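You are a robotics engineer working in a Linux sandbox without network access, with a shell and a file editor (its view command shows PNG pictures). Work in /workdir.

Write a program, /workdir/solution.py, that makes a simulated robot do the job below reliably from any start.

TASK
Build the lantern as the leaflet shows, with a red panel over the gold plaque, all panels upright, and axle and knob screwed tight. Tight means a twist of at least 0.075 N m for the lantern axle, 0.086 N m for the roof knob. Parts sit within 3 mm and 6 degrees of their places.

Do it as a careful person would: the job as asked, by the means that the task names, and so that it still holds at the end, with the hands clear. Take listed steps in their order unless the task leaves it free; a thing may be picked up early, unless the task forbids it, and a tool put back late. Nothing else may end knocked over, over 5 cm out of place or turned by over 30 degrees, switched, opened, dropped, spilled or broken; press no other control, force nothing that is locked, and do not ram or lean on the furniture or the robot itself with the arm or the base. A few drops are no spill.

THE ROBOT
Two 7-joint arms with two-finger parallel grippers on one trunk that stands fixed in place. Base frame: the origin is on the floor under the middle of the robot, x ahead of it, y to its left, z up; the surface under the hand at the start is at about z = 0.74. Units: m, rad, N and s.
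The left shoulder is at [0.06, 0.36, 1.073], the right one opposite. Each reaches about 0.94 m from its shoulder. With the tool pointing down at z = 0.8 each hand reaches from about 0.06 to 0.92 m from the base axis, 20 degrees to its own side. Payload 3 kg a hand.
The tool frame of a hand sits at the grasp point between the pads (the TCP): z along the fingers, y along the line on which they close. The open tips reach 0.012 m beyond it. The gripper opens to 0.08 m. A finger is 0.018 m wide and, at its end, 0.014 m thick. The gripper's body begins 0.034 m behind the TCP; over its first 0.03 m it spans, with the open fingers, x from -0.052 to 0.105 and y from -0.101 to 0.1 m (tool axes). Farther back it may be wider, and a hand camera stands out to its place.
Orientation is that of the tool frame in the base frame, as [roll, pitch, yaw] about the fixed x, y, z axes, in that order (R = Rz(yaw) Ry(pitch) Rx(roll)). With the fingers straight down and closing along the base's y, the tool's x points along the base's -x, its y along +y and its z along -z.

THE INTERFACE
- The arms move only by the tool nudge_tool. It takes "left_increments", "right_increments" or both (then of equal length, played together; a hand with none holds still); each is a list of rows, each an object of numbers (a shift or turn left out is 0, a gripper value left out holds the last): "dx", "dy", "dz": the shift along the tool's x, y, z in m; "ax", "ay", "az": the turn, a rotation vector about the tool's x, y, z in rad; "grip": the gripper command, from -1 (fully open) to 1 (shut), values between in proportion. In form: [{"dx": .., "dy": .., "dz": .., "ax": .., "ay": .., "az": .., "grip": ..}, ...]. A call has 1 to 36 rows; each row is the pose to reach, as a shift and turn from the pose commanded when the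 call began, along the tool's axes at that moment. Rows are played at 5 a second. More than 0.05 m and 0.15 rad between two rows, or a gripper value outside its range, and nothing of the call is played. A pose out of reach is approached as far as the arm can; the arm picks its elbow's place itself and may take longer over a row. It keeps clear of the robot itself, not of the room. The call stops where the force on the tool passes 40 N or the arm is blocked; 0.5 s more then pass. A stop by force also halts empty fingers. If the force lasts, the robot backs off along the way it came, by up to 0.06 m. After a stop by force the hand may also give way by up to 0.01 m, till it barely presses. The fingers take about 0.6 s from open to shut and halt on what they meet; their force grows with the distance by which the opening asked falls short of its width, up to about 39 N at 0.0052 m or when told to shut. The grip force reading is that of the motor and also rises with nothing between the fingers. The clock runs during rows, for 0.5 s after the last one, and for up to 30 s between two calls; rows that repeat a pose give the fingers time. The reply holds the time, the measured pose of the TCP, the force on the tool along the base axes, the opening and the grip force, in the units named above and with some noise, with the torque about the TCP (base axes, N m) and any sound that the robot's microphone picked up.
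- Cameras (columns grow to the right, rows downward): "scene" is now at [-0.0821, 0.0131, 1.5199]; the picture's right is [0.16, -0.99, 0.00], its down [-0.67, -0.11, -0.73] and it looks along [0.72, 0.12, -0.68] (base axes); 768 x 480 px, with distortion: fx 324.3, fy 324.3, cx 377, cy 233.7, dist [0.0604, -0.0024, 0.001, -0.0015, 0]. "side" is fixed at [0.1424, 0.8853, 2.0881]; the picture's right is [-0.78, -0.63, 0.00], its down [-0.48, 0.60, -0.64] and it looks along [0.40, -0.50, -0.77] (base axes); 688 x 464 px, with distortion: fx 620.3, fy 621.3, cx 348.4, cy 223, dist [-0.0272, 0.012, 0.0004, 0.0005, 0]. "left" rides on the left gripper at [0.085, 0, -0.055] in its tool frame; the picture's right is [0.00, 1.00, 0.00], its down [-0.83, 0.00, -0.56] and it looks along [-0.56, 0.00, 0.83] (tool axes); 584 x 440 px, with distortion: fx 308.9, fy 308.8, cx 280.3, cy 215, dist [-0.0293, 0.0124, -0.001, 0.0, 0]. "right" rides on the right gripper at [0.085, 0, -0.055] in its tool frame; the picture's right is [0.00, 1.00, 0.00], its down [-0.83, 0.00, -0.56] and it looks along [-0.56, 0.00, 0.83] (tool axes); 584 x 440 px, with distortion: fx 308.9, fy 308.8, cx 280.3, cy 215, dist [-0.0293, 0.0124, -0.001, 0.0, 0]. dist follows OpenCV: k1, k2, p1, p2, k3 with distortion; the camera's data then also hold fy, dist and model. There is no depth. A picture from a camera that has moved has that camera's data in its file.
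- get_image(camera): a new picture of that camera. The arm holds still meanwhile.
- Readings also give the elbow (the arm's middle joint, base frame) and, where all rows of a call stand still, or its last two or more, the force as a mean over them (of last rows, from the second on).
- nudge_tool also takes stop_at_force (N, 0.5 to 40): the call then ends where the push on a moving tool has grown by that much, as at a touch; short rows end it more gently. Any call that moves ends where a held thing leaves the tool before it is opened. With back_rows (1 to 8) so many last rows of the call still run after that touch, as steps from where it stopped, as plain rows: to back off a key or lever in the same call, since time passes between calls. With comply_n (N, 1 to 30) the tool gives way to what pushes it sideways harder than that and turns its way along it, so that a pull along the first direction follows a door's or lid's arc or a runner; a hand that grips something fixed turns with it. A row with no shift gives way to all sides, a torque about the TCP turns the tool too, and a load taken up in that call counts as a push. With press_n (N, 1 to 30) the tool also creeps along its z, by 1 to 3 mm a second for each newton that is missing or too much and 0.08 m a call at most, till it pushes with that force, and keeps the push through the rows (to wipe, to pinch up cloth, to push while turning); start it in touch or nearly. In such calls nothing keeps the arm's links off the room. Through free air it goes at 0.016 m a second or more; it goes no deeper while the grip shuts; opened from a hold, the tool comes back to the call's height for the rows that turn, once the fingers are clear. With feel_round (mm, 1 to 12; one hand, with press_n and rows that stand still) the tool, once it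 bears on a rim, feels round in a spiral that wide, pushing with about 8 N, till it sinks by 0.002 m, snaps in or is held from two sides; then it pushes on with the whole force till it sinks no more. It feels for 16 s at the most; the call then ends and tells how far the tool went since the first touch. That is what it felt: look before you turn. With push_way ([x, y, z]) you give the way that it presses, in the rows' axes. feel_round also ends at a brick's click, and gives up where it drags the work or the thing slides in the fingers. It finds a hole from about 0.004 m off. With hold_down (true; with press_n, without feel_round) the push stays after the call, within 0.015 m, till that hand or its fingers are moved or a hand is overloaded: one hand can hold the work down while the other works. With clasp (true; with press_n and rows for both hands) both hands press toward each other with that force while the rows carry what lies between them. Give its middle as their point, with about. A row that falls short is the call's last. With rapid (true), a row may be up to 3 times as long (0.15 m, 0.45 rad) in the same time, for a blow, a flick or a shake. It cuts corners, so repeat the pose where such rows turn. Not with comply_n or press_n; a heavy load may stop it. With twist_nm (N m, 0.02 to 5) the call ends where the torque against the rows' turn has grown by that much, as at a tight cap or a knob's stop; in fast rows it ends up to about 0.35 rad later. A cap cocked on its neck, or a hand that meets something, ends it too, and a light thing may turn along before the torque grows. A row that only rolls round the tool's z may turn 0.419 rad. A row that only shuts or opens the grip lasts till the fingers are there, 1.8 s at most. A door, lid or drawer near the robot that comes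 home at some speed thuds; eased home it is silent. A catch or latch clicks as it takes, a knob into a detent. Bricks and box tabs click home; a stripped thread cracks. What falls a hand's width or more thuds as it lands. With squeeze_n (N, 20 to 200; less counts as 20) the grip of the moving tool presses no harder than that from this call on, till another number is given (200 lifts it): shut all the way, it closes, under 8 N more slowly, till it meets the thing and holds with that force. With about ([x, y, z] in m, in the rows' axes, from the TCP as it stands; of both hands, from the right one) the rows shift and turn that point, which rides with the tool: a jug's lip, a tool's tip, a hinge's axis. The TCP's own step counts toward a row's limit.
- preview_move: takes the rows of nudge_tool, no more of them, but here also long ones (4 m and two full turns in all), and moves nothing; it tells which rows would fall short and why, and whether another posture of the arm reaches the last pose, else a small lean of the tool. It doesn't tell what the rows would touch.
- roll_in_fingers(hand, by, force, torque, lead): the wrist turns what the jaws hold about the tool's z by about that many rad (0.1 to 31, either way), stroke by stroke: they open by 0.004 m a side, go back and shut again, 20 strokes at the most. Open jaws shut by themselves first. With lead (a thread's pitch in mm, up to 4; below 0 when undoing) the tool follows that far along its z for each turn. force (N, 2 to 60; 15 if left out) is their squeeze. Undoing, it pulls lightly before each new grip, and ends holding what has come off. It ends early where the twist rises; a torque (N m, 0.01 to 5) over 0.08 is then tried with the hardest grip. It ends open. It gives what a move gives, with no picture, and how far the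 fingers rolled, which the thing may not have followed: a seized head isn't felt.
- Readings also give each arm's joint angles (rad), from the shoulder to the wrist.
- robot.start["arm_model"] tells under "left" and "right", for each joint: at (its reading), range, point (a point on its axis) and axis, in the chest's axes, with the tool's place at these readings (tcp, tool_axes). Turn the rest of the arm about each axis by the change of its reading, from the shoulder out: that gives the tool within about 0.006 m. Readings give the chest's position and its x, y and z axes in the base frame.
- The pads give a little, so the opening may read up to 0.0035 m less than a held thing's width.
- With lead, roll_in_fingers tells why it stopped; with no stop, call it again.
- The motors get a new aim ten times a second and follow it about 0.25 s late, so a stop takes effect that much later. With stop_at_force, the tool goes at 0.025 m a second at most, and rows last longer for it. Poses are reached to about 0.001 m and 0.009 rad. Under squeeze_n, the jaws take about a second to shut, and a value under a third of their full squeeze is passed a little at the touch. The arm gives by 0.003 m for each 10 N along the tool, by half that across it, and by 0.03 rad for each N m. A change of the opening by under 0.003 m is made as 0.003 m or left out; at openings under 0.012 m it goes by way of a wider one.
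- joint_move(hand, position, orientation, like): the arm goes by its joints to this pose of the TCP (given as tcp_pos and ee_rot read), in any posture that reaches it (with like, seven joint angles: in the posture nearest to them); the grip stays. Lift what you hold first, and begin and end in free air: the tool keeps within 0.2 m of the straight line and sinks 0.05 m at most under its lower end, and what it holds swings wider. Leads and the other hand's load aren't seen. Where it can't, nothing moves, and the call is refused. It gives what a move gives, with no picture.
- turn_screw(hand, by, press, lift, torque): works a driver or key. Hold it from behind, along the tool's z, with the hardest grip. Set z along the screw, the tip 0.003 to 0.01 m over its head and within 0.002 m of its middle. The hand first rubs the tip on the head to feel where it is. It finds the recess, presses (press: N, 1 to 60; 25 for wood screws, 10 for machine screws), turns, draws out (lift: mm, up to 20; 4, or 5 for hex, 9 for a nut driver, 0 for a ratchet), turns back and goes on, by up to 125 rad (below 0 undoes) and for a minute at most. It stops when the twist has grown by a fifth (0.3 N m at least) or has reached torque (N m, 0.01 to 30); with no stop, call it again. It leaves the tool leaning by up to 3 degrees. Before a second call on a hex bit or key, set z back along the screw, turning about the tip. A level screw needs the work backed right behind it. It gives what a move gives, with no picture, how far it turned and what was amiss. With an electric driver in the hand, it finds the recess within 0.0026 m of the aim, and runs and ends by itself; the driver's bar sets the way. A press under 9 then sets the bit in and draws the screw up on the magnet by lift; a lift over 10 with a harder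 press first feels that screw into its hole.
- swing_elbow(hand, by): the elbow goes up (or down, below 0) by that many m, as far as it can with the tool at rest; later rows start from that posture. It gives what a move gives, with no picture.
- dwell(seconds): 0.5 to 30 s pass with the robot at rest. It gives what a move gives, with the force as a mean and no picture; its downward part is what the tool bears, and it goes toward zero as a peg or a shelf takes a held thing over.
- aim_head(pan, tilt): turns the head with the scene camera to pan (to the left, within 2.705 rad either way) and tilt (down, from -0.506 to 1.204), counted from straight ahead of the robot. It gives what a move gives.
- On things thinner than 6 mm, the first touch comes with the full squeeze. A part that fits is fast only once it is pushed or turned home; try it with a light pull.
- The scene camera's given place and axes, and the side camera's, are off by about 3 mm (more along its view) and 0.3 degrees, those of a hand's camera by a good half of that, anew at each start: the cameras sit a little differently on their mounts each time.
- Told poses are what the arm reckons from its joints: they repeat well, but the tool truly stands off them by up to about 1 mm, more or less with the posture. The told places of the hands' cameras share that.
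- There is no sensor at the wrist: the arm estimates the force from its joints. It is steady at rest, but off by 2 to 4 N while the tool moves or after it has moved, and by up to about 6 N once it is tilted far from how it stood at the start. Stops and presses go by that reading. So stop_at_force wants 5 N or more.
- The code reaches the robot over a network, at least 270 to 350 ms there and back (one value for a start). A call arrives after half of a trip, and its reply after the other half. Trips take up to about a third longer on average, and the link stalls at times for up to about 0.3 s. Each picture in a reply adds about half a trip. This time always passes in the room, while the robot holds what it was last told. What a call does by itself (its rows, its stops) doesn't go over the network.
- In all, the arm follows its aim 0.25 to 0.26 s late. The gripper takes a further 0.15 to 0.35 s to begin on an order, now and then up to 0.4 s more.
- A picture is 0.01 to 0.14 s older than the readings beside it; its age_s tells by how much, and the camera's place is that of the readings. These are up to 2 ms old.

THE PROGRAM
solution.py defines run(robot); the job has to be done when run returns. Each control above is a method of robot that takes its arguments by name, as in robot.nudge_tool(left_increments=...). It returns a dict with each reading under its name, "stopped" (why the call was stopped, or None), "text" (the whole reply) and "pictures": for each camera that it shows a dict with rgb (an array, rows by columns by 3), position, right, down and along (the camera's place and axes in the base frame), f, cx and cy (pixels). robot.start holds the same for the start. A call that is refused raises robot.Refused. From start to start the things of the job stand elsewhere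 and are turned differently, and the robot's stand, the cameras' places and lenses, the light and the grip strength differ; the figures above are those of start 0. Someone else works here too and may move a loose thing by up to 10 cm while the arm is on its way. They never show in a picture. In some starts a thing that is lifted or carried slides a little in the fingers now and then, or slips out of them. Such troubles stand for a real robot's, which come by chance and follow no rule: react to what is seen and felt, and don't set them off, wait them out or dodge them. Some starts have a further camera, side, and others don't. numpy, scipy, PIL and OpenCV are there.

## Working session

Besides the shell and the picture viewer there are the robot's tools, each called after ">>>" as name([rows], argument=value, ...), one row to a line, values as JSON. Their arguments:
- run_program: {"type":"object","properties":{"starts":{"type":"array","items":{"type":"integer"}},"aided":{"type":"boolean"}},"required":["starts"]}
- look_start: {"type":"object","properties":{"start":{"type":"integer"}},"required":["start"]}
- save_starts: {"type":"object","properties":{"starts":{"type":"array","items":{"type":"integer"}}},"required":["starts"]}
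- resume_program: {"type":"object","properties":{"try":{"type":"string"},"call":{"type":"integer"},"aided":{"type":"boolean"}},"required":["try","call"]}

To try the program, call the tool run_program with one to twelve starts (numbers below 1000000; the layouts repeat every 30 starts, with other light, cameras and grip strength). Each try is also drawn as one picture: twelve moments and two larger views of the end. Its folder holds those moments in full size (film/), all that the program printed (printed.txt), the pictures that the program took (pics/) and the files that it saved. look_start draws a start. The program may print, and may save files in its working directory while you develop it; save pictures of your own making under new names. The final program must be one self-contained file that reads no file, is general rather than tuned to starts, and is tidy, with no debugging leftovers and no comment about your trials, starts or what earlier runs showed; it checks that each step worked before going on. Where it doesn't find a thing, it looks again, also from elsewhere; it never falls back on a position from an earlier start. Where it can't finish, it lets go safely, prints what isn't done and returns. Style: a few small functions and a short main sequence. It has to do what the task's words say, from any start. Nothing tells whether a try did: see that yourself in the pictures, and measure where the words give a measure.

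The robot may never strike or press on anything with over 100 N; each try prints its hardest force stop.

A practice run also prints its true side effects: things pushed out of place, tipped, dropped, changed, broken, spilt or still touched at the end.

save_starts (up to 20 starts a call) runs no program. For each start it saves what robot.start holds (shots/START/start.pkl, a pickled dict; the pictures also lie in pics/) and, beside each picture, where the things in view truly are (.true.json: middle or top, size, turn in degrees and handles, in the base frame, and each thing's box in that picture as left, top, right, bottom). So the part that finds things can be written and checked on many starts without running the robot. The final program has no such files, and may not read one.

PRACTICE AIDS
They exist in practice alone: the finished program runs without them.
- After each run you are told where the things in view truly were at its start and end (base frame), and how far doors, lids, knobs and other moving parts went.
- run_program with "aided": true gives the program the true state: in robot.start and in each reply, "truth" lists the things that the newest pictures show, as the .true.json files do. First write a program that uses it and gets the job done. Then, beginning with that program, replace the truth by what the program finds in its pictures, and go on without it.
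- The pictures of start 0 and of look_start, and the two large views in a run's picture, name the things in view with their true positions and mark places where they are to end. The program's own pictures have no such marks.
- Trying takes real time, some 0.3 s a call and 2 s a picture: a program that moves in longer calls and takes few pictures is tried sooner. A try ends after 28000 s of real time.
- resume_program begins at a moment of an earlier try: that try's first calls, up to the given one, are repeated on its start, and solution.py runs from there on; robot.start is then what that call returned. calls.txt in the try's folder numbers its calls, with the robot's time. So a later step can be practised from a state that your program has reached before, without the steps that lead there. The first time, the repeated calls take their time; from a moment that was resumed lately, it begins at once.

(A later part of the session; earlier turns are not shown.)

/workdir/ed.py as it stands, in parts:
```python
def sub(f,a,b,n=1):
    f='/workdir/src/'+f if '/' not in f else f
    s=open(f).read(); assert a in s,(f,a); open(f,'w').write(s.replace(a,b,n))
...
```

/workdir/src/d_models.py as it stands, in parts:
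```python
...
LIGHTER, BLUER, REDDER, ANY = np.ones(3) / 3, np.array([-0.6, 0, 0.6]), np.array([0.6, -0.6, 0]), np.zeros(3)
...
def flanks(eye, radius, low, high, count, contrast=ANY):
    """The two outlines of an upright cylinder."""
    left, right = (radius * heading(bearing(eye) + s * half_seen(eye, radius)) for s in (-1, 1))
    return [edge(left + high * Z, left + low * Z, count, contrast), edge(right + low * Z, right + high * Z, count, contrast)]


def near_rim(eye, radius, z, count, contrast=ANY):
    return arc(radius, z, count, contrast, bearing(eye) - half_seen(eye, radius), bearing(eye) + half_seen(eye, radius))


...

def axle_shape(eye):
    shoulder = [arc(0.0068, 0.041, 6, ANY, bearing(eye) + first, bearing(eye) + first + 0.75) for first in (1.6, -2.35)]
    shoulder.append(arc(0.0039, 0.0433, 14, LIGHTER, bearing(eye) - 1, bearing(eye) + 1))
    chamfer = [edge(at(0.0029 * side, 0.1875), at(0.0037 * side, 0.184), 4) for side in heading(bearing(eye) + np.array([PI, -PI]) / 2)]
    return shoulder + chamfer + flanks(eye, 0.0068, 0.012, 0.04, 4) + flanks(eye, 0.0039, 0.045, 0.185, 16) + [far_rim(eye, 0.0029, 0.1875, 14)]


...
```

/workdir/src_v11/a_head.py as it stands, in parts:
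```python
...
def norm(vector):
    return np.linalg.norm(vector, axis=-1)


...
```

```bash
cd /workdir && python - <<'E'
from ed import *
sub('src/d_models.py','''def axle_shape(eye):
    shoulder = [''','''def axle_shape(eye):
    if norm(eye[:2]) > eye[2]:  # from the side, its rims mirror the table
        return flanks(eye, 0.0063, 0.001, 0.04, 14, 2 * BLUER) + flanks(eye, 0.0034, 0.045, 0.17, 20, 2 * BLUER) + [near_rim(eye, 0.0068, 0, 10)]
    shoulder = [''')
E
grep -n "def axle_shape" -A 4 src/d_models.py; python build.py dev && timeout 200 python -u t_mock.py 0 6 2>&1 | tail -5; cat build.py; cat src/z_dev.py
```

```text
70:def axle_shape(eye):
71-    if norm(eye[:2]) > eye[2]:  # from the side, its rims mirror the table
72-        return flanks(eye, 0.0063, 0.001, 0.04, 14, 2 * BLUER) + flanks(eye, 0.0034, 0.045, 0.17, 20, 2 * BLUER) + [near_rim(eye, 0.0068, 0, 10)]
73-    shoulder = [arc(0.0068, 0.041, 6, ANY, bearing(eye) + first, bearing(eye) + first + 0.75) for first in (1.6, -2.35)]
74-    shoulder.append(arc(0.0039, 0.0433, 14, LIGHTER, bearing(eye) - 1, bearing(eye) + 1))
1792 lines
6 calls 230 pics 108 sim time 812 cpu 29 drops 0 drags 1
# build.py [dev [RUN CALL] [NAME=VALUE ...]]
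import glob,sys
s=''.join(open(f).read() for f in sorted(glob.glob('/workdir/src/[a-y]_*.py')))
a=[x for x in sys.argv if '=' not in x]
if 'dev' in a: s+='\n\n'+open('/workdir/src/z_dev.py').read()+''.join(x+'\n' for x in sys.argv if '=' in x)
if len(a)>3: s+=f"RESUME = {open(glob.glob(f'/workdir/runs/{a[2]}*/state_{int(a[3]):04d}.pkl')[0],'rb').read()!r}\n"
open('/workdir/solution.py','w').write(s); compile(s,'s','exec'); print(len(s.split('\n')),'lines')
# dev logging (written to log.txt, never part of the final build)
import sys, time, pickle, traceback, builtins
np.set_printoptions(precision=4, suppress=True, linewidth=200)
_log = open('log.txt', 'w'); _n = [0, 0.0]; _truth = {}
def L(*a): builtins.print(f'[{_n[0]} {_n[1]:.0f}s]', *a, file=_log, flush=True)
def print(*a):
    L('PRINT', *a)
    if not str(a[0]).startswith('done'): builtins.print(f'[{_n[0]} {_n[1]:.0f}s]', *[str(x)[:110] for x in a])
class Spy:
    def __init__(s, r): s.r = r; s.start = r.start; s.Refused = r.Refused
    def __getattr__(s, k):
        def f(**kw):
            _n[0] += 1
            try: rep = getattr(s.r, k)(**kw)
            except s.Refused as e: L(k, 'REFUSED', e); raise
            _n[1] = rep.get('time', _n[1])
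            for t in rep.get('truth', []) or []: _truth[(t['name'], _n[0], tuple(t['centre']))] = t
            if k == 'get_image': L('pic', kw['camera']); return rep
            h = kw.get('hand') or ('left' if 'left_increments' in kw else 'right')
            rows = kw.get(h + '_increments', [])
            o = {a: b for a, b in kw.items() if 'increments' not in a and a not in ('hand', 'push_way', 'like', 'orientation', 'position')}
            ex = [l[:110] for l in rep['text'].split('\n') if l and not l.startswith(('left_', 'right_', 'time', 'chest', 'head', 'stopped')) and 'joints allow' not in l and 'stops so far' not in l]
            if k[:4] == 'roll': L(list(rep)[-8:], rep.get('fingers rolled'))
            L(k[:5], h[0], len(rows), o or '', rep[h + '_tcp_pos'], 'F', rep[h + '_ft_force'], 'o', rep[h + '_opening'], rep[h + '_finger_force'], 'q', np.round(rep[h + '_joint angles'], 1), (rep['stopped'] or '')[:120], *ex)
            return rep
        return f
def _wrapfit(name):
    f = globals()[name]
    def g(views, shape, pose, *a, **k):
        r = f(views, shape, pose, *a, **k)
        if name == 'best_fit':
            nm = getattr(shape, '__name__', None) or getattr(getattr(shape, 'func', None), '__name__', '')
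            L('  fit', sys._getframe(1).f_code.co_name, nm, r[0].p, 'd', ((r[0].p - pose.p) * 1e3).round(1), (rotvec(r[0].R @ pose.R.T) * 1e3).round(), f'share {r[1]:.2f}')
        else: L('  knob', r[0].p, r[0].R[:, 2].round(2), f'share {r[1]:.2f}')
        return r
    globals()[name] = g
_wrapfit('best_fit'); _wrapfit('fit_knob')
_search = Map.search
def _s(self, probes, yaws, allowed=1):
    r = _search(self, probes, yaws, allowed); L('  search', [k for k, v in LOOKS.items() if v[0] is probes], r[0].p, f'yaw {r[0].yaw:.2f} score {r[1]:.2f}'); return r
Map.search = _s
_plan = Scene.plan
def _p(self, part, places, grips):
    t = time.time(); h, g, p = _plan(self, part, places, grips); room = Room(self.others(part)); w = g.opening
    L('  plan', part.name, h.name, g.p, g.width, 'twists %.2f %.2f' % (h.twist(part.pose @ g), h.twist(p @ g)), 'stretch %.3f %.3f' % (h.stretch(part.pose @ g), h.stretch(p @ g)), 'cost %.1f %.1f' % (room.cost(h, part.pose @ g, w), room.cost(h, p @ g, w)), 'lean %.2f' % np.arccos(-(part.pose @ g).R[2, 2].clip(-1, 1)), p.p, f'{time.time() - t:.1f}s')
    return h, g, p
Scene.plan = _p
def _trace(name):
    f = globals()[name]
    def g(*a, **k):
        L('>', name, *[x.name for x in a if hasattr(x, 'name')]); r = f(*a, **k)
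        if name == 'locate': L('  located', a[1].pose @ a[1].middle, a[1].pose.R[2].round(2), 'axis', a[1].pose.R[:, 2].round(2))
        if name in ('hunt', 'fit_any_way'): P = r if name == 'hunt' else r[0]; L('  ' + name, P @ a[2].middle, P.R[:, 2].round(2), '' if name == 'hunt' else round(r[1], 2))
        return r
    globals()[name] = g
for _x in 'locate hunt fit_any_way hand_over draw_free recover lay_down survey take screw stand_up drag'.split(): _trace(_x)
_attempt = attempt; _k = [0]
def _pp(P): return P and (P.p, P.R)
def attempt(scene, kind, step):
    st = dict(k=_k[0], n=_n[0], things={k: (_pp(t.pose), t.slot, _pp(t.seat)) for k, t in scene.things.items()}, err=[h.camera_error for h in scene.hands], plaque=scene.plaque_known,
              more={k: (t.play, t.fallen) for k, t in scene.things.items()},
              edge=None if scene.bare is None else np.packbits(scene.table_edge > 0), bare=None if scene.bare is None else np.packbits(scene.bare))
    pickle.dump(st, open(f'state_{_n[0]:04d}.pkl', 'wb')); _k[0] += 1
    return _attempt(scene, kind, step)
DROPS = {}; ONLY = None; _dice = [None]
_follow = Hand.follow
def _f(self, way, goal, **o):
    key = self.held and next((k for k in DROPS if k in self.held.name and DROPS[k] > 0), None)
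    if key and len(way) > 12 and 'hand_over' not in [f.name for f in traceback.extract_stack()] and self.pose.p[2] < 0.97 and _dice[0].random() < 0.8:
        DROPS[key] -= 1; i = int(len(way) * _dice[0].uniform(0.05, 0.9)); way = [self.within_reach(p) for p in way]
        self.move(self.pose.shifted(0.025 * Z), *way[:i + 1], **o); held, self.held = self.held, None
        builtins.print(f'[{_n[0]}] DROP', held.name, (self.pose @ self.hold).p.round(3)); L('DROP', held.name)
        self.move(*way[i + 1:i + 5], opening=self.opening + 0.012, **o); self.shut(); self.held = held
        raise Trouble('injected drop')
    return _follow(self, way, goal, **o)
Hand.follow = _f
MISS = {}
_line_up = line_up
def line_up(scene, hand, seat, *a):
    key = next((k for k in MISS if k in hand.held.name and MISS[k]), None)
    if key:
        d = MISS[key].pop(0); seat = seat @ Pose(np.r_[d, 0] / 1e3); builtins.print(f'[{_n[0]}] MISS', hand.held.name, d); L('MISS', d)
    return _line_up(scene, hand, seat, *a)
_recover = recover; CAP = 1900
def recover(scene, new_grip):
    if _n[1] > CAP: raise scene.robot.Refused('dev time cap')
    return _recover(scene, new_grip)
_run = run; RESUME = None
def run(robot):
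    global STEPS, Scene
    _dice[0] = np.random.default_rng(int(abs(robot.start['pictures']['scene']['f'] if 'scene' in robot.start['pictures'] else 1) * 1000))
    for k in DROPS: DROPS[k] = int(DROPS[k] + _dice[0].random())
    if RESUME:
        st = pickle.loads(RESUME); _n[0] = st['n']; _k[0] = st['k']; STEPS = STEPS[st['k']:]
        class R2:
            start = dict(robot.start, pictures={h: robot.get_image(camera=h)['pictures'][h] for h in ('left', 'right')})
        sc = Scene(R2); spy = Spy(robot); sc.robot = spy; sc.plaque_known = st['plaque']; _n[0] += 2
        for h, e in zip(sc.hands, st['err']): h.camera_error = e; h.robot = spy
        for k, (p, slot, seat) in st['things'].items(): t = sc.things[k]; t.pose = p and Pose(*p); t.slot = slot; t.seat = seat and Pose(*seat); t.play, t.fallen = st['more'][k]
        un = lambda b: np.unpackbits(b)[:GRID[..., 0].size].reshape(GRID.shape[:2]) > 0
        top = un(st['edge']); sc.table_edge = distance_to(~top) + .01 * top; sc.bare = un(st['bare']); Scene = lambda r: sc
    if ONLY: STEPS = [s for s in STEPS if __import__('re').search(ONLY, s[0])]
    try: _run(Spy(robot))
    except Exception: L(traceback.format_exc()); raise
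    finally: builtins.print('end at call', _n[0], 'time', _n[1])
```

>>> run_program(starts=[230,233,234,236])

```text
start 230: the program ran to its end; ended at 1887 s after 611 calls; force stops 0; side effects: none; picture: runs/036_start230/film.png
truly, at the start (base frame, m): lantern base middle [0.752, -0.075, 0.759], turned 175.0 degrees; ring lamp middle [0.538, -0.119, 0.75], turned -168.0 degrees; carp drum middle [0.846, -0.295, 0.775], turned 62.0 degrees; grooved post middle [0.554, 0.303, 0.817], turned -7.0 degrees; grooved post middle [0.546, 0.229, 0.817], turned -7.0 degrees; grooved post middle [0.537, 0.154, 0.817], turned -7.0 degrees; grooved post middle [0.62, 0.295, 0.817], turned -7.0 degrees; grooved post middle [0.611, 0.221, 0.817], turned -7.0 degrees; grooved post middle [0.603, 0.146, 0.817], turned -7.0 degrees; red silk panel middle [0.594, -0.313, 0.809], turned -101.0 degrees; yellow silk panel middle [0.573, -0.421, 0.809], turned -101.0 degrees; red silk panel middle [0.645, -0.323, 0.809], turned -101.0 degrees; yellow silk panel middle [0.624, -0.431, 0.809], turned -101.0 degrees; red silk panel middle [0.696, -0.333, 0.809], turned -101.0 degrees; yellow silk panel middle [0.67, -0.44, 0.809], turned -101.0 degrees; lantern roof middle [0.79, 0.195, 0.767], turned -179.0 degrees
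truly, at the end (base frame, m): lantern base middle [0.57, -0.071, 0.759], turned 171.0 degrees; ring lamp middle [0.569, -0.076, 0.774], turned 167.0 degrees; carp drum middle [0.569, -0.076, 0.839], turned -69.0 degrees; grooved post middle [0.486, -0.061, 0.819], turned -69.0 degrees; grooved post middle [0.54, 0.003, 0.819], turned -9.0 degrees; grooved post middle [0.623, -0.011, 0.819], turned 51.0 degrees; grooved post middle [0.652, -0.09, 0.819], turned -9.0 degrees; grooved post middle [0.598, -0.154, 0.819], turned -69.0 degrees; grooved post middle [0.516, -0.14, 0.819], turned -9.0 degrees; red silk panel middle [0.582, -0.003, 0.825], turned 170.0 degrees; yellow silk panel middle [0.513, -0.029, 0.825], turned -130.0 degrees; red silk panel middle [0.501, -0.101, 0.825], turned -69.0 degrees; yellow silk panel middle [0.557, -0.147, 0.825], turned 171.0 degrees; red silk panel middle [0.626, -0.122, 0.825], turned -130.0 degrees; yellow silk panel middle [0.638, -0.05, 0.825], turned -70.0 degrees; lantern roof middle [0.569, -0.075, 0.907], turned 167.0 degrees
[105 376s] trouble: the drum isn't seen where it was
[366 969s] trouble: the roof isn't seen in its place
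[502 1508s] trouble: the knob doesn't get tight
[564 1730s] trouble: the knob doesn't get tight
end at call 611 time 1887.2

start 233: the program ran to its end; ended at 1216 s after 394 calls; force stops 0; side effects: none; picture: runs/036_start233/film.png
truly, at the start (base frame, m): lantern base middle [0.75, 0.013, 0.759], turned 8.0 degrees; ring lamp middle [0.493, 0.05, 0.75], turned 174.0 degrees; carp drum middle [0.547, -0.094, 0.775], turned -82.0 degrees; grooved post middle [0.506, 0.467, 0.817], turned 8.0 degrees; grooved post middle [0.516, 0.392, 0.817], turned 8.0 degrees; grooved post middle [0.527, 0.318, 0.817], turned 8.0 degrees; grooved post middle [0.571, 0.476, 0.817], turned 8.0 degrees; grooved post middle [0.582, 0.402, 0.817], turned 8.0 degrees; grooved post middle [0.592, 0.327, 0.817], turned 8.0 degrees; red silk panel middle [0.639, -0.198, 0.809], turned -112.0 degrees; yellow silk panel middle [0.597, -0.3, 0.809], turned -112.0 degrees; red silk panel middle [0.687, -0.218, 0.809], turned -112.0 degrees; yellow silk panel middle [0.645, -0.32, 0.809], turned -112.0 degrees; red silk panel middle [0.735, -0.237, 0.809], turned -112.0 degrees; yellow silk panel middle [0.689, -0.337, 0.809], turned -112.0 degrees; lantern roof middle [0.896, 0.292, 0.767], turned -172.0 degrees
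truly, at the end (base frame, m): lantern base middle [0.635, -0.015, 0.759], turned -20.0 degrees; ring lamp middle [0.636, -0.011, 0.774], turned 169.0 degrees; carp drum middle [0.636, -0.01, 0.839], turned -73.0 degrees; grooved post middle [0.571, -0.065, 0.819], turned -19.0 degrees; grooved post middle [0.651, -0.094, 0.819], turned -80.0 degrees; grooved post middle [0.716, -0.038, 0.819], turned -20.0 degrees; grooved post middle [0.701, 0.044, 0.819], turned -79.0 degrees; grooved post middle [0.621, 0.074, 0.819], turned -20.0 degrees; grooved post middle [0.557, 0.019, 0.819], turned -80.0 degrees; red silk panel middle [0.611, -0.08, 0.825], turned 160.0 degrees; yellow silk panel middle [0.684, -0.066, 0.825], turned -139.0 degrees; red silk panel middle [0.709, 0.003, 0.825], turned -80.0 degrees; yellow silk panel middle [0.662, 0.059, 0.825], turned 160.0 degrees; red silk panel middle [0.589, 0.046, 0.825], turned -140.0 degrees; yellow silk panel middle [0.564, -0.022, 0.825], turned -80.0 degrees; lantern roof middle [0.637, -0.011, 0.907], turned -140.0 degrees
[327 862s] trouble: the knob isn't seen where it was
end at call 394 time 1215.5

start 234: the program ran to its end; ended at 1154 s after 380 calls; force stops 0; side effects: none; picture: runs/036_start234/film.png
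truly, at the start (base frame, m): lantern base middle [0.729, -0.048, 0.759], turned 114.0 degrees; ring lamp middle [0.527, 0.029, 0.75], turned 39.0 degrees; carp drum middle [0.547, -0.155, 0.775], turned -89.0 degrees; grooved post middle [0.543, 0.364, 0.817], turned 2.0 degrees; grooved post middle [0.546, 0.289, 0.817], turned 2.0 degrees; grooved post middle [0.548, 0.214, 0.817], turned 2.0 degrees; grooved post middle [0.609, 0.366, 0.817], turned 2.0 degrees; grooved post middle [0.612, 0.291, 0.817], turned 2.0 degrees; grooved post middle [0.614, 0.216, 0.817], turned 2.0 degrees; red silk panel middle [0.58, -0.313, 0.809], turned -56.0 degrees; yellow silk panel middle [0.643, -0.404, 0.809], turned -56.0 degrees; red silk panel middle [0.623, -0.284, 0.809], turned -56.0 degrees; yellow silk panel middle [0.686, -0.374, 0.809], turned -56.0 degrees; red silk panel middle [0.666, -0.254, 0.809], turned -56.0 degrees; yellow silk panel middle [0.724, -0.348, 0.809], turned -56.0 degrees; lantern roof middle [0.821, 0.358, 0.767], turned 40.0 degrees
truly, at the end (base frame, m): lantern base middle [0.621, -0.01, 0.759], turned 94.0 degrees; ring lamp middle [0.617, -0.011, 0.774], turned 44.0 degrees; carp drum middle [0.616, -0.01, 0.839], turned -69.0 degrees; grooved post middle [0.693, -0.047, 0.819], turned -25.0 degrees; grooved post middle [0.687, 0.038, 0.819], turned 34.0 degrees; grooved post middle [0.609, 0.074, 0.819], turned -25.0 degrees; grooved post middle [0.539, 0.026, 0.819], turned 34.0 degrees; grooved post middle [0.546, -0.058, 0.819], turned -26.0 degrees; grooved post middle [0.622, -0.095, 0.819], turned -85.0 degrees; red silk panel middle [0.689, -0.004, 0.825], turned 95.0 degrees; yellow silk panel middle [0.647, 0.057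, 0.825], turned -25.0 degrees; red silk panel middle [0.573, 0.051, 0.825], turned 34.0 degrees; yellow silk panel middle [0.542, -0.015, 0.825], turned 94.0 degrees; red silk panel middle [0.583, -0.076, 0.825], turned -26.0 degrees; yellow silk panel middle [0.657, -0.072, 0.825], turned 33.0 degrees; lantern roof middle [0.617, -0.011, 0.907], turned -25.0 degrees
end at call 380 time 1153.4

start 236: the program ran to its end; ended at 1272 s after 420 calls; force stops 0; side effects: none; picture: runs/036_start236/film.png
truly, at the start (base frame, m): lantern base middle [0.785, -0.106, 0.759], turned -177.0 degrees; ring lamp middle [0.541, -0.165, 0.75], turned 8.0 degrees; carp drum middle [0.548, -0.055, 0.775], turned 44.0 degrees; grooved post middle [0.54, 0.339, 0.817], turned -6.0 degrees; grooved post middle [0.532, 0.265, 0.817], turned -6.0 degrees; grooved post middle [0.523, 0.19, 0.817], turned -6.0 degrees; grooved post middle [0.605, 0.332, 0.817], turned -6.0 degrees; grooved post middle [0.597, 0.257, 0.817], turned -6.0 degrees; grooved post middle [0.589, 0.183, 0.817], turned -6.0 degrees; red silk panel middle [0.534, -0.359, 0.809], turned -80.0 degrees; yellow silk panel middle [0.554, -0.467, 0.809], turned -80.0 degrees; red silk panel middle [0.585, -0.349, 0.809], turned -80.0 degrees; yellow silk panel middle [0.605, -0.458, 0.809], turned -80.0 degrees; red silk panel middle [0.637, -0.34, 0.809], turned -80.0 degrees; yellow silk panel middle [0.651, -0.449, 0.809], turned -80.0 degrees; lantern roof middle [0.84, 0.199, 0.767], turned -20.0 degrees
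truly, at the end (base frame, m): lantern base middle [0.6, -0.043, 0.759], turned 150.0 degrees; ring lamp middle [0.598, -0.046, 0.774], turned 24.0 degrees; carp drum middle [0.599, -0.046, 0.839], turned 31.0 degrees; grooved post middle [0.596, 0.038, 0.819], turned -29.0 degrees; grooved post middle [0.671, -0.003, 0.819], turned 30.0 degrees; grooved post middle [0.672, -0.088, 0.819], turned -29.0 degrees; grooved post middle [0.598, -0.131, 0.819], turned -89.0 degrees; grooved post middle [0.524, -0.089, 0.819], turned -30.0 degrees; grooved post middle [0.523, -0.004, 0.819], turned 31.0 degrees; red silk panel middle [0.633, 0.019, 0.825], turned -29.0 degrees; yellow silk panel middle [0.56, 0.018, 0.825], turned 30.0 degrees; red silk panel middle [0.524, -0.047, 0.825], turned -90.0 degrees; yellow silk panel middle [0.561, -0.11, 0.825], turned -29.0 degrees; red silk panel middle [0.634, -0.11, 0.825], turned 30.0 degrees; yellow silk panel middle [0.672, -0.045, 0.825], turned -89.0 degrees; lantern roof middle [0.597, -0.047, 0.907], turned 31.0 degrees
[132 450s] trouble: the post 1 has slipped out of the fingers
end at call 420 time 1272.0
```

```bash
cd /workdir; cat l; W=230 ./l 036_start230 350 611 'PRINT|roll|fit |^\[.*> |STOP|changed|feel' | cut -c1-230 | head -150
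```

```text
#!/bin/sh
python /workdir/lg.py "$@" | grep -v '<genexpr>'
[353 948s] fit see_held roof [.5758 -.0777 .964] d [.1 .1 0] [2 -1 -1] share .61
[359 959s] nudge l 22 {sf: 8} [.5749 -.0765 .939] F [-1.1 -1.0 -.4] o .0276 37.4 q [.6 .5 .1 1.7 -.1 .9 .1] TOUCH21
[362 962s] fit height_over_seat roof [.5745 -.0759 .8875] d [-.9 1.2 8] [34 21 -122] share .88
[362 962s] fit height_over_seat roof [.5744 -.0759 .8876] d [-.9 1.2 .1] [34 21 -122] share .88
[362 962s] fit height_over_seat roof [.5744 -.0759 .8876] d [-.9 1.2 -7.9] [34 21 -122] share .88
[362 962s] fit height_over_seat roof [.5752 -.0772 .9038] d [-.1 -.1 -.7] [0 0 -2] share .10
[362 962s] fit height_over_seat roof [.5746 -.0775 .9103] d [-.7 -.4 -3.2] [-4 -8 13] share .08
[366 969s] fit height_over_seat roof [.574 -.0758 .8879] d [-1.3 1.3 8.4] [36 22 -123] share .72
[366 969s] fit height_over_seat roof [.5741 -.0758 .8879] d [-1.2 1.3 .4] [36 21 -121] share .71
[366 969s] fit height_over_seat roof [.574 -.0758 .8879] d [-1.3 1.3 -7.6] [36 22 -123] share .72
[366 969s] fit height_over_seat roof [.5771 -.0778 .9018] d [1.8 -.7 -2.7] [-3 7 -2] share .07
[366 969s] fit height_over_seat roof [.5763 -.0783 .911] d [.9 -1.2 -2.5] [-19 -2 -1] share .05
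[366 969s] PRINT trouble: the roof isnt seen in its place
[366 969s] > recover
[372 984s] > survey
[385 1005s] fit st <lambda> [.5741 -.0769 .7412] d [2.1 -2.9 1.2] [0 0 -34] share .26
[385 1005s] fit st <lambda> [.5742 -.077 .7411] d [-1.1 .1 1.1] [0 -1 -121] share .25
[385 1005s] fit st block [.5742 .1923 .7396] d [-1.8 2.3 -.4] [0 0 -30] share .79
[385 1005s] fit st block [.5742 .1923 .7396] d [-.1 .2 -.4] [0 0 -2] share .79
[385 1005s] fit st comb [.6333 -.3772 .7404] d [1.3 -3.2 .4] [1 0 -27] share .78
[385 1005s] fit st comb [.6333 -.3773 .7403] d [3.5 -.3 .3] [1 0 -5] share .77
[390 1025s] fit height_over_seat roof [.5742 -.0756 .8881] d [.1 1.3 8.6] [36 20 -2] share .74
[390 1025s] fit height_over_seat roof [.5742 -.0756 .8882] d [.1 1.3 .7] [36 20 -2] share .74
[390 1025s] fit height_over_seat roof [.5742 -.0756 .8882] d [.1 1.3 -7.3] [37 20 -1] share .73
[390 1025s] fit height_over_seat roof [.5773 -.0793 .9036] d [3.2 -2.4 -.9] [19 12 2] share .12
[390 1025s] fit height_over_seat roof [.5779 -.0801 .9106] d [3.8 -3.2 -2.9] [-14 3 -9] share .11
[390 1025s] > locate roof
[390 1025s] > hunt roof
[398 1051s] > hunt roof
[398 1051s] > fit_any_way roof
[398 1051s] fit closely roof [.5738 -.075 .8805] d [-1.8 -.1 16.5] [21 184 11] share .36
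[398 1051s] fit closely roof [.5672 -.0757 .9195] d [5.4 -3 2.2] [10 -7 1] share .16
[398 1051s] fit closely roof [.5735 -.0751 .8884] d [-.7 .5 .3] [-1 4 0] share .81
[398 1051s] fit closely roof [.5743 -.0778 .9415] d [-1 -.2 -1.6] [36 -36 -4] share .16
[398 1051s] fit closely roof [.5704 -.0729 .7405] d [1.7 .9 .5] [-10 8 -30] share .06
[398 1051s] fit closely roof [.5706 -.0757 .7954] d [1.9 -1.8 .4] [-2 5 9] share .04
[398 1051s] fit closely roof [.5456 -.0747 .8521] d [4.4 -.9 .1] [-63 -18 61] share .08
[398 1051s] fit closely roof [.5983 -.0724 .8536] d [2.1 1.5 1.6] [-7 -18 62] share .07
[398 1051s] fit closely roof [.5432 -.0754 .8537] d [1.5 3.2 1.7] [0 31 -51] share .07
[398 1051s] fit closely roof [.5948 -.0697 .8545] d [-1 -.6 2.5] [24 -57 38] share .07
[398 1051s] fit closely roof [.5446 -.0794 .8563] d [1.7 3.8 4.3] [-66 28 -3] share .10
[398 1051s] fit closely roof [.597 -.0646 .8555] d [2.4 -.2 3.5] [34 -73 -32] share .09
[398 1051s] fit closely roof [.5429 -.0864 .8525] d [-2 1.1 .5] [-24 13 -22] share .08
[398 1051s] fit closely roof [.5968 -.0645 .8535] d [4.3 -4.4 1.5] [-52 -35 -12] share .06
[398 1051s] fit closely roof [.5466 -.096 .8498] d [-1.1 -4.5 -2.2] [54 60 18] share .10
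[398 1051s] fit closely roof [.5946 -.0589 .8535] d [4.8 -2.8 1.5] [-39 -47 2] share .07
[398 1051s] fit closely roof [.5486 -.0969 .8511] d [-2.5 -2 -.9] [61 40 -8] share .09
[398 1051s] fit closely roof [.5858 -.0549 .8515] d [-.6 -2.1 -.5] [8 31 21] share .06
[398 1051s] fit closely roof [.5511 -.0983 .8504] d [-3.9 -.7 -1.6] [-14 4 51] share .09
[398 1051s] fit closely roof [.5842 -.0483 .8524] d [1.7 1.8 .4] [37 7 17] share .06
[398 1051s] fit closely roof [.5581 -.0988 .8532] d [-1.2 .9 1.2] [-12 66 -40] share .11
[398 1051s] fit closely roof [.5796 -.0495 .8565] d [1.5 -1.5 4.5] [27 -36 -25] share .07
[398 1051s] fit closely roof [.5604 -.103 .8544] d [-3.5 -2.1 2.4] [-64 -1 60] share .10
[398 1051s] fit closely roof [.5745 -.042 .8535] d [.9 4.7 1.5] [11 18 12] share .07
[398 1051s] fit closely roof [.5647 -.1054 .8524] d [-4.1 -4 .4] [-2 41 -11] share .11
[398 1051s] fit closely roof [.5698 -.0463 .8516] d [1 0 -.4] [-10 -16 -7] share .07
[398 1051s] fit closely roof [.5716 -.1034 .8531] d [-1.9 -2.5 1.1] [18 71 -1] share .08
[398 1051s] fit closely roof [.5626 -.0431 .8505] d [-1.4 3.6 -1.5] [-71 53 25] share .08
[398 1051s] fit closely roof [.575 -.0979 .8519] d [-3.2 1.8 -.1] [-30 94 -44] share .09
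[398 1051s] fit closely roof [.5582 -.0424 .8507] d [-1.2 5.6 -1.3] [-8 5 -10] share .06
[398 1051s] fit closely roof [.5772 -.0991 .852] d [-5.3 -1.4 0] [3 79 -1] share .08
[398 1051s] fit closely roof [.5502 -.0455 .8528] d [-4.8 4.6 .8] [-25 63 -65] share .09
[398 1051s] fit closely roof [.5873 -.096 .8533] d [.8 -1.1 1.3] [-71 -45 31] share .10
[398 1051s] fit closely roof [.5528 -.0569 .856] d [1.8 -4.2 4] [38 -11 -54] share .06
[398 1051s] fit closely roof [.5884 -.0921 .8498] d [-1.4 -.6 -2.2] [19 -1 23] share .07
[398 1051s] fit closely roof [.5438 -.0615 .8572] d [-3.9 -5.3 5.2] [5 29 52] share .09
[398 1051s] fit closely roof [.5944 -.0915 .8503] d [1.8 -3.9 -1.7] [14 23 -38] share .07
[398 1051s] fit closely roof [.5428 -.0619 .8527] d [-2.1 -1.8 .7] [27 -57 4] share .08
[398 1051s] fit closely roof [.593 -.0831 .8522] d [-1.5 .1 .2] [-23 11 18] share .05
[398 1051s] fit closely roof [.5361 -.0633 .8511] d [-6.8 1.1 -.9] [70 12 -6] share .08
[398 1051s] fit closely roof [.5937 -.0798 .8539] d [-2.2 -1.2 1.9] [10 38 28] share .06
[398 1051s] fit closely roof [.5351 -.0689 .8524] d [-6.6 .1 .4] [25 11 9] share .07
[398 1051s] fit closely roof [.5735 -.0751 .8884] d [0 0 0] [0 0 0] share .81
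[398 1051s] fit closely roof [.5735 -.0751 .8884] d [0 0 0] [0 0 0] share .81
[398 1051s] > take roof right
[400 1080s] fit st roof [.5746 -.0745 .8876] d [1.1 .6 -.9] [0 -5 0] share .86
[400 1080s] fit st roof [.5746 -.0745 .8876] d [1.1 .6 -.9] [0 -5 0] share .86
[402 1084s] fit st roof [.5746 -.0743 .8876] d [0 .2 .1] [1 0 0] share .81
[402 1084s] fit st roof [.5746 -.0743 .8876] d [0 .2 .1] [1 0 0] share .81
[405 1091s] fit see_held roof [.5744 -.0769 .9639] d [0 -.1 -.1] [-2 -1 2] share .73
[408 1097s] nudge r 22 {sf: 8} [.5748 -.0768 .972] F [1.5 .5 -.5] o .03 38.4 q [.3 .2 .3 2 -.1 .9 0] TOUCH12
[409 1099s] nudge r 13 {sf: 8} [.5745 -.0768 .9717] F [1.1 .3 -2.5] o .03 37.9 q [.3 .2 .3 2 -.1 .9 0] TOUCH3
[411 1100s] fit see_held roof [.5744 -.0762 .9646] d [0 .1 0] [2 1 0] share .74
[413 1104s] nudge r 22 {sf: 8} [.5735 -.0775 .9896] F [.8 -.6 -1.6] o .03 38.0 q [.3 .2 .3 2 -.1 .9 0] TOUCH6
[414 1107s] nudge r 18 {sf: 8} [.5744 -.0772 .9719] F [1.2 .9 -.2] o .03 38.4 q [.3 .2 .2 2 -.1 .9 0] TOUCH8
[415 1108s] nudge r 13 {sf: 8} [.5743 -.0772 .9719] F [1.7 .3 -.5] o .03 38.1 q [.3 .2 .2 2 -.1 .9 0] TOUCH3
[416 1115s] nudge r 1 {press_n: 10 feel_round: 4} [.5725 -.0774 .9347] F [1.7 .5 -3.4] o .03 37.9 q [.3 .3 .2 2.1 -.1 .8 0] stopped in row 1 (right hand): it sank and bears again or is held from two sides; the commanded pose is no
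[419 1118s] fit height_over_seat roof [.5738 -.0762 .8809] d [-.3 .7 1.4] [-3 1 35] share .85
[419 1118s] fit height_over_seat roof [.5737 -.0762 .881] d [-.3 .7 -6.5] [-3 1 35] share .85
[419 1118s] fit height_over_seat roof [.5737 -.0762 .881] d [-.4 .7 -14.5] [-3 1 35] share .85
[419 1118s] fit height_over_seat roof [.5735 -.0767 .9039] d [-.6 .2 -.6] [5 -6 -14] share .06
[419 1118s] fit height_over_seat roof [.5745 -.0765 .9133] d [.4 .4 -.2] [-4 -5 -12] share .04
[419 1118s] PRINT done: roof
[419 1118s] > lay_down left
[419 1118s] > lay_down right
[421 1124s] > stand_up knob
[421 1124s] > take knob right
[423 1128s] fit st knob [.534 -.6479 .7524] d [.4 -.4 -.1] [0 0 27] share .93
[423 1128s] fit st knob [.534 -.6479 .7524] d [.4 -.4 -.1] [0 0 27] share .93
[425 1132s] fit st knob [.5347 -.6479 .7522] d [.6 -.1 -.2] [0 0 -14] share .66
[425 1132s] fit st knob [.5347 -.648 .7522] d [.7 -.1 -.2] [0 -1 -14] share .67
[428 1139s] fit see_held knob [.637 -.68 .773] d [-.2 .2 .2] [-1 -2 0] share .63
[433 1150s] > stand_up knob
[433 1150s] > take knob right
[435 1154s] fit st knob [.6375 -.6804 .753] d [2.3 -.9 .5] [0 0 10] share .63
[435 1154s] fit st knob [.6382 -.6809 .7527] d [3 -1.3 .2] [0 0 25] share .66
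[437 1158s] fit st knob [.6362 -.6796 .7535] d [-1.2 .8 .5] [1 1 2] share .91
[437 1158s] fit st knob [.6362 -.6797 .7535] d [-1.2 .8 .5] [1 1 1] share .91
[441 1168s] fit see_held knob [.5544 -.6141 .7621] d [-.2 .1 .4] [0 0 0] share .85
[446 1178s] > take knob right
[448 1182s] fit st knob [.5561 -.6119 .7399] d [.4 .1 -.1] [-1 -1 2] share .83
[448 1182s] fit st knob [.5561 -.6119 .7398] d [.4 0 -.2] [-1 -1 2] share .82
[450 1186s] fit st knob [.5563 -.6118 .7399] d [.2 .1 .1] [0 1 -3] share .87
[450 1186s] fit st knob [.5563 -.6118 .7399] d [.2 .1 .1] [0 0 -3] share .87
[454 1199s] fit see_held knob [.5745 -.0768 .9744] d [.1 -.1 -.1] [0 0 0] share .69
[454 1199s] fit see_lantern <lambda> [.5738 -.0763 .7414] d [-.3 .6 1.4] [0 0 36] share .83
[458 1206s] nudge r 4 {sf: 8} [.5732 -.0773 .9581] F [.9 -.6 .4] o .0245 37.7 q [.3 .3 .3 2.1 -.1 .8 0] TOUCH4
[460 1208s] > screw knob
[464 1214s] fit height_over_seat knob [.5729 -.0765 .944] d [-.9 -.3 10] [0 0 0] share .70
[464 1214s] fit height_over_seat knob [.5729 -.0765 .944] d [-.9 -.3 2] [0 0 0] share .70
[464 1214s] fit height_over_seat knob [.5729 -.0765 .944] d [-.9 -.3 -6] [-1 0 0] share .70
[464 1214s] fit height_over_seat knob [.5729 -.0765 .9617] d [-.9 -.3 2.7] [0 0 0] share .18
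[464 1214s] fit height_over_seat knob [.5729 -.0765 .9617] d [-.9 -.3 -6.3] [0 0 0] share .18
[467 1289s] [right_joint angles right_elbow chest position chest axes head pan tilt fingers rolled strokes pictures] 16.005
[467 1289s] roll_ r 0 {by: 16 force: 60 torque: .2 lead: 1.5} [.5735 -.0768 .9568] F [.8 -.1 -1.3] o .0383 .2 q [.2 .3 .3 2.1 -.1 .8 -.4] fingers rolled: 16.005 strokes: 7
[471 1296s] fit height_over_seat knob [.5729 -.0765 .9406] d [-.8 -.4 6.6] [0 0 0] share .60
[471 1296s] fit height_over_seat knob [.5729 -.0766 .9406] d [-.8 -.4 -1.4] [0 0 0] share .61
[471 1296s] fit height_over_seat knob [.573 -.0766 .9406] d [-.8 -.4 -9.4] [0 0 0] share .61
[471 1296s] fit height_over_seat knob [.5726 -.0766 .9589] d [-1.2 -.4 -.1] [0 0 0] share .22
[471 1296s] fit height_over_seat knob [.5726 -.0766 .9589] d [-1.2 -.5 -9.1] [0 0 0] share .22
[474 1371s] [right_joint angles right_elbow chest position chest axes head pan tilt fingers rolled strokes pictures] 16.005
[474 1371s] roll_ r 0 {by: 16 force: 60 torque: .2 lead: 1.5} [.5728 -.0768 .9529] F [.8 -.5 -.9] o .0393 .1 q [.2 .3 .3 2.1 -.1 .8 -.4] fingers rolled: 16.005 strokes: 7
[478 1377s] fit height_over_seat knob [.5728 -.0763 .9373] d [-1 -.1 3.3] [0 0 0] share .60
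[478 1377s] fit height_over_seat knob [.5728 -.0764 .9374] d [-.9 -.2 -4.6] [0 0 0] share .60
[478 1377s] fit height_over_seat knob [.5729 -.0764 .9483] d [-.9 -.3 -1.7] [0 0 0] share .25
[478 1377s] fit height_over_seat knob [.5725 -.0762 .9558] d [-1.2 -.1 -3.2] [0 0 0] share .19
[478 1377s] fit height_over_seat knob [.5744 -.0776 .968] d [.6 -1.4 0] [0 0 0] share .07
[481 1424s] [right_joint angles right_elbow chest position chest axes head pan tilt fingers rolled strokes pictures] 5.655
[481 1424s] roll_ r 0 {by: 16 force: 60 torque: .2 lead: 1.5} [.5727 -.077 .953] F [1.0 2.0 -.1] o .0391 .0 q [.2 .3 .3 2.1 -.1 .8 -1] the twist at the wrist rose to the torque asked for fingers rolled: 5.655 strokes: 5
[485 1430s] fit height_over_seat knob [.5724 -.0763 .9365] d [-1.4 -.1 2.5] [0 0 0] share .60
[485 1430s] fit height_over_seat knob [.5724 -.0763 .9366] d [-1.4 -.1 -5.4] [0 0 0] share .61
[485 1430s] fit height_over_seat knob [.5723 -.0761 .9456] d [-1.5 .1 -4.4] [0 0 0] share .27
[485 1430s] fit height_over_seat knob [.5741 -.0761 .9579] d [.3 .1 -1.1] [0 0 0] share .14
[485 1430s] fit height_over_seat knob [.5745 -.0759 .9684] d [.8 .3 .4] [0 0 0] share .19
[488 1452s] [right_joint angles right_elbow chest position chest axes head pan tilt fingers rolled strokes pictures] .017
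[488 1452s] roll_ r 0 {by: 16 force: 60 torque: .2 lead: 1.5} [.5727 -.0762 .9531] F [-.1 -.6 .4] o .0396 .0 q [.2 .3 .3 2.1 -.1 .8 -.6] the twist at the wrist rose to the torque asked for fingers rolled: .017 strokes: 2
[492 1458s] fit height_over_seat knob [.5724 -.0758 .9368] d [-1.3 .4 2.8] [0 0 0] share .60
[492 1458s] fit height_over_seat knob [.5724 -.0758 .9368] d [-1.4 .4 -5.2] [0 0 0] share .60
[492 1458s] fit height_over_seat knob [.5725 -.0758 .9479] d [-1.3 .4 -2.1] [0 0 0] share .24
[492 1458s] fit height_over_seat knob [.5723 -.0763 .9551] d [-1.5 -.1 -3.9] [0 0 0] share .17
```

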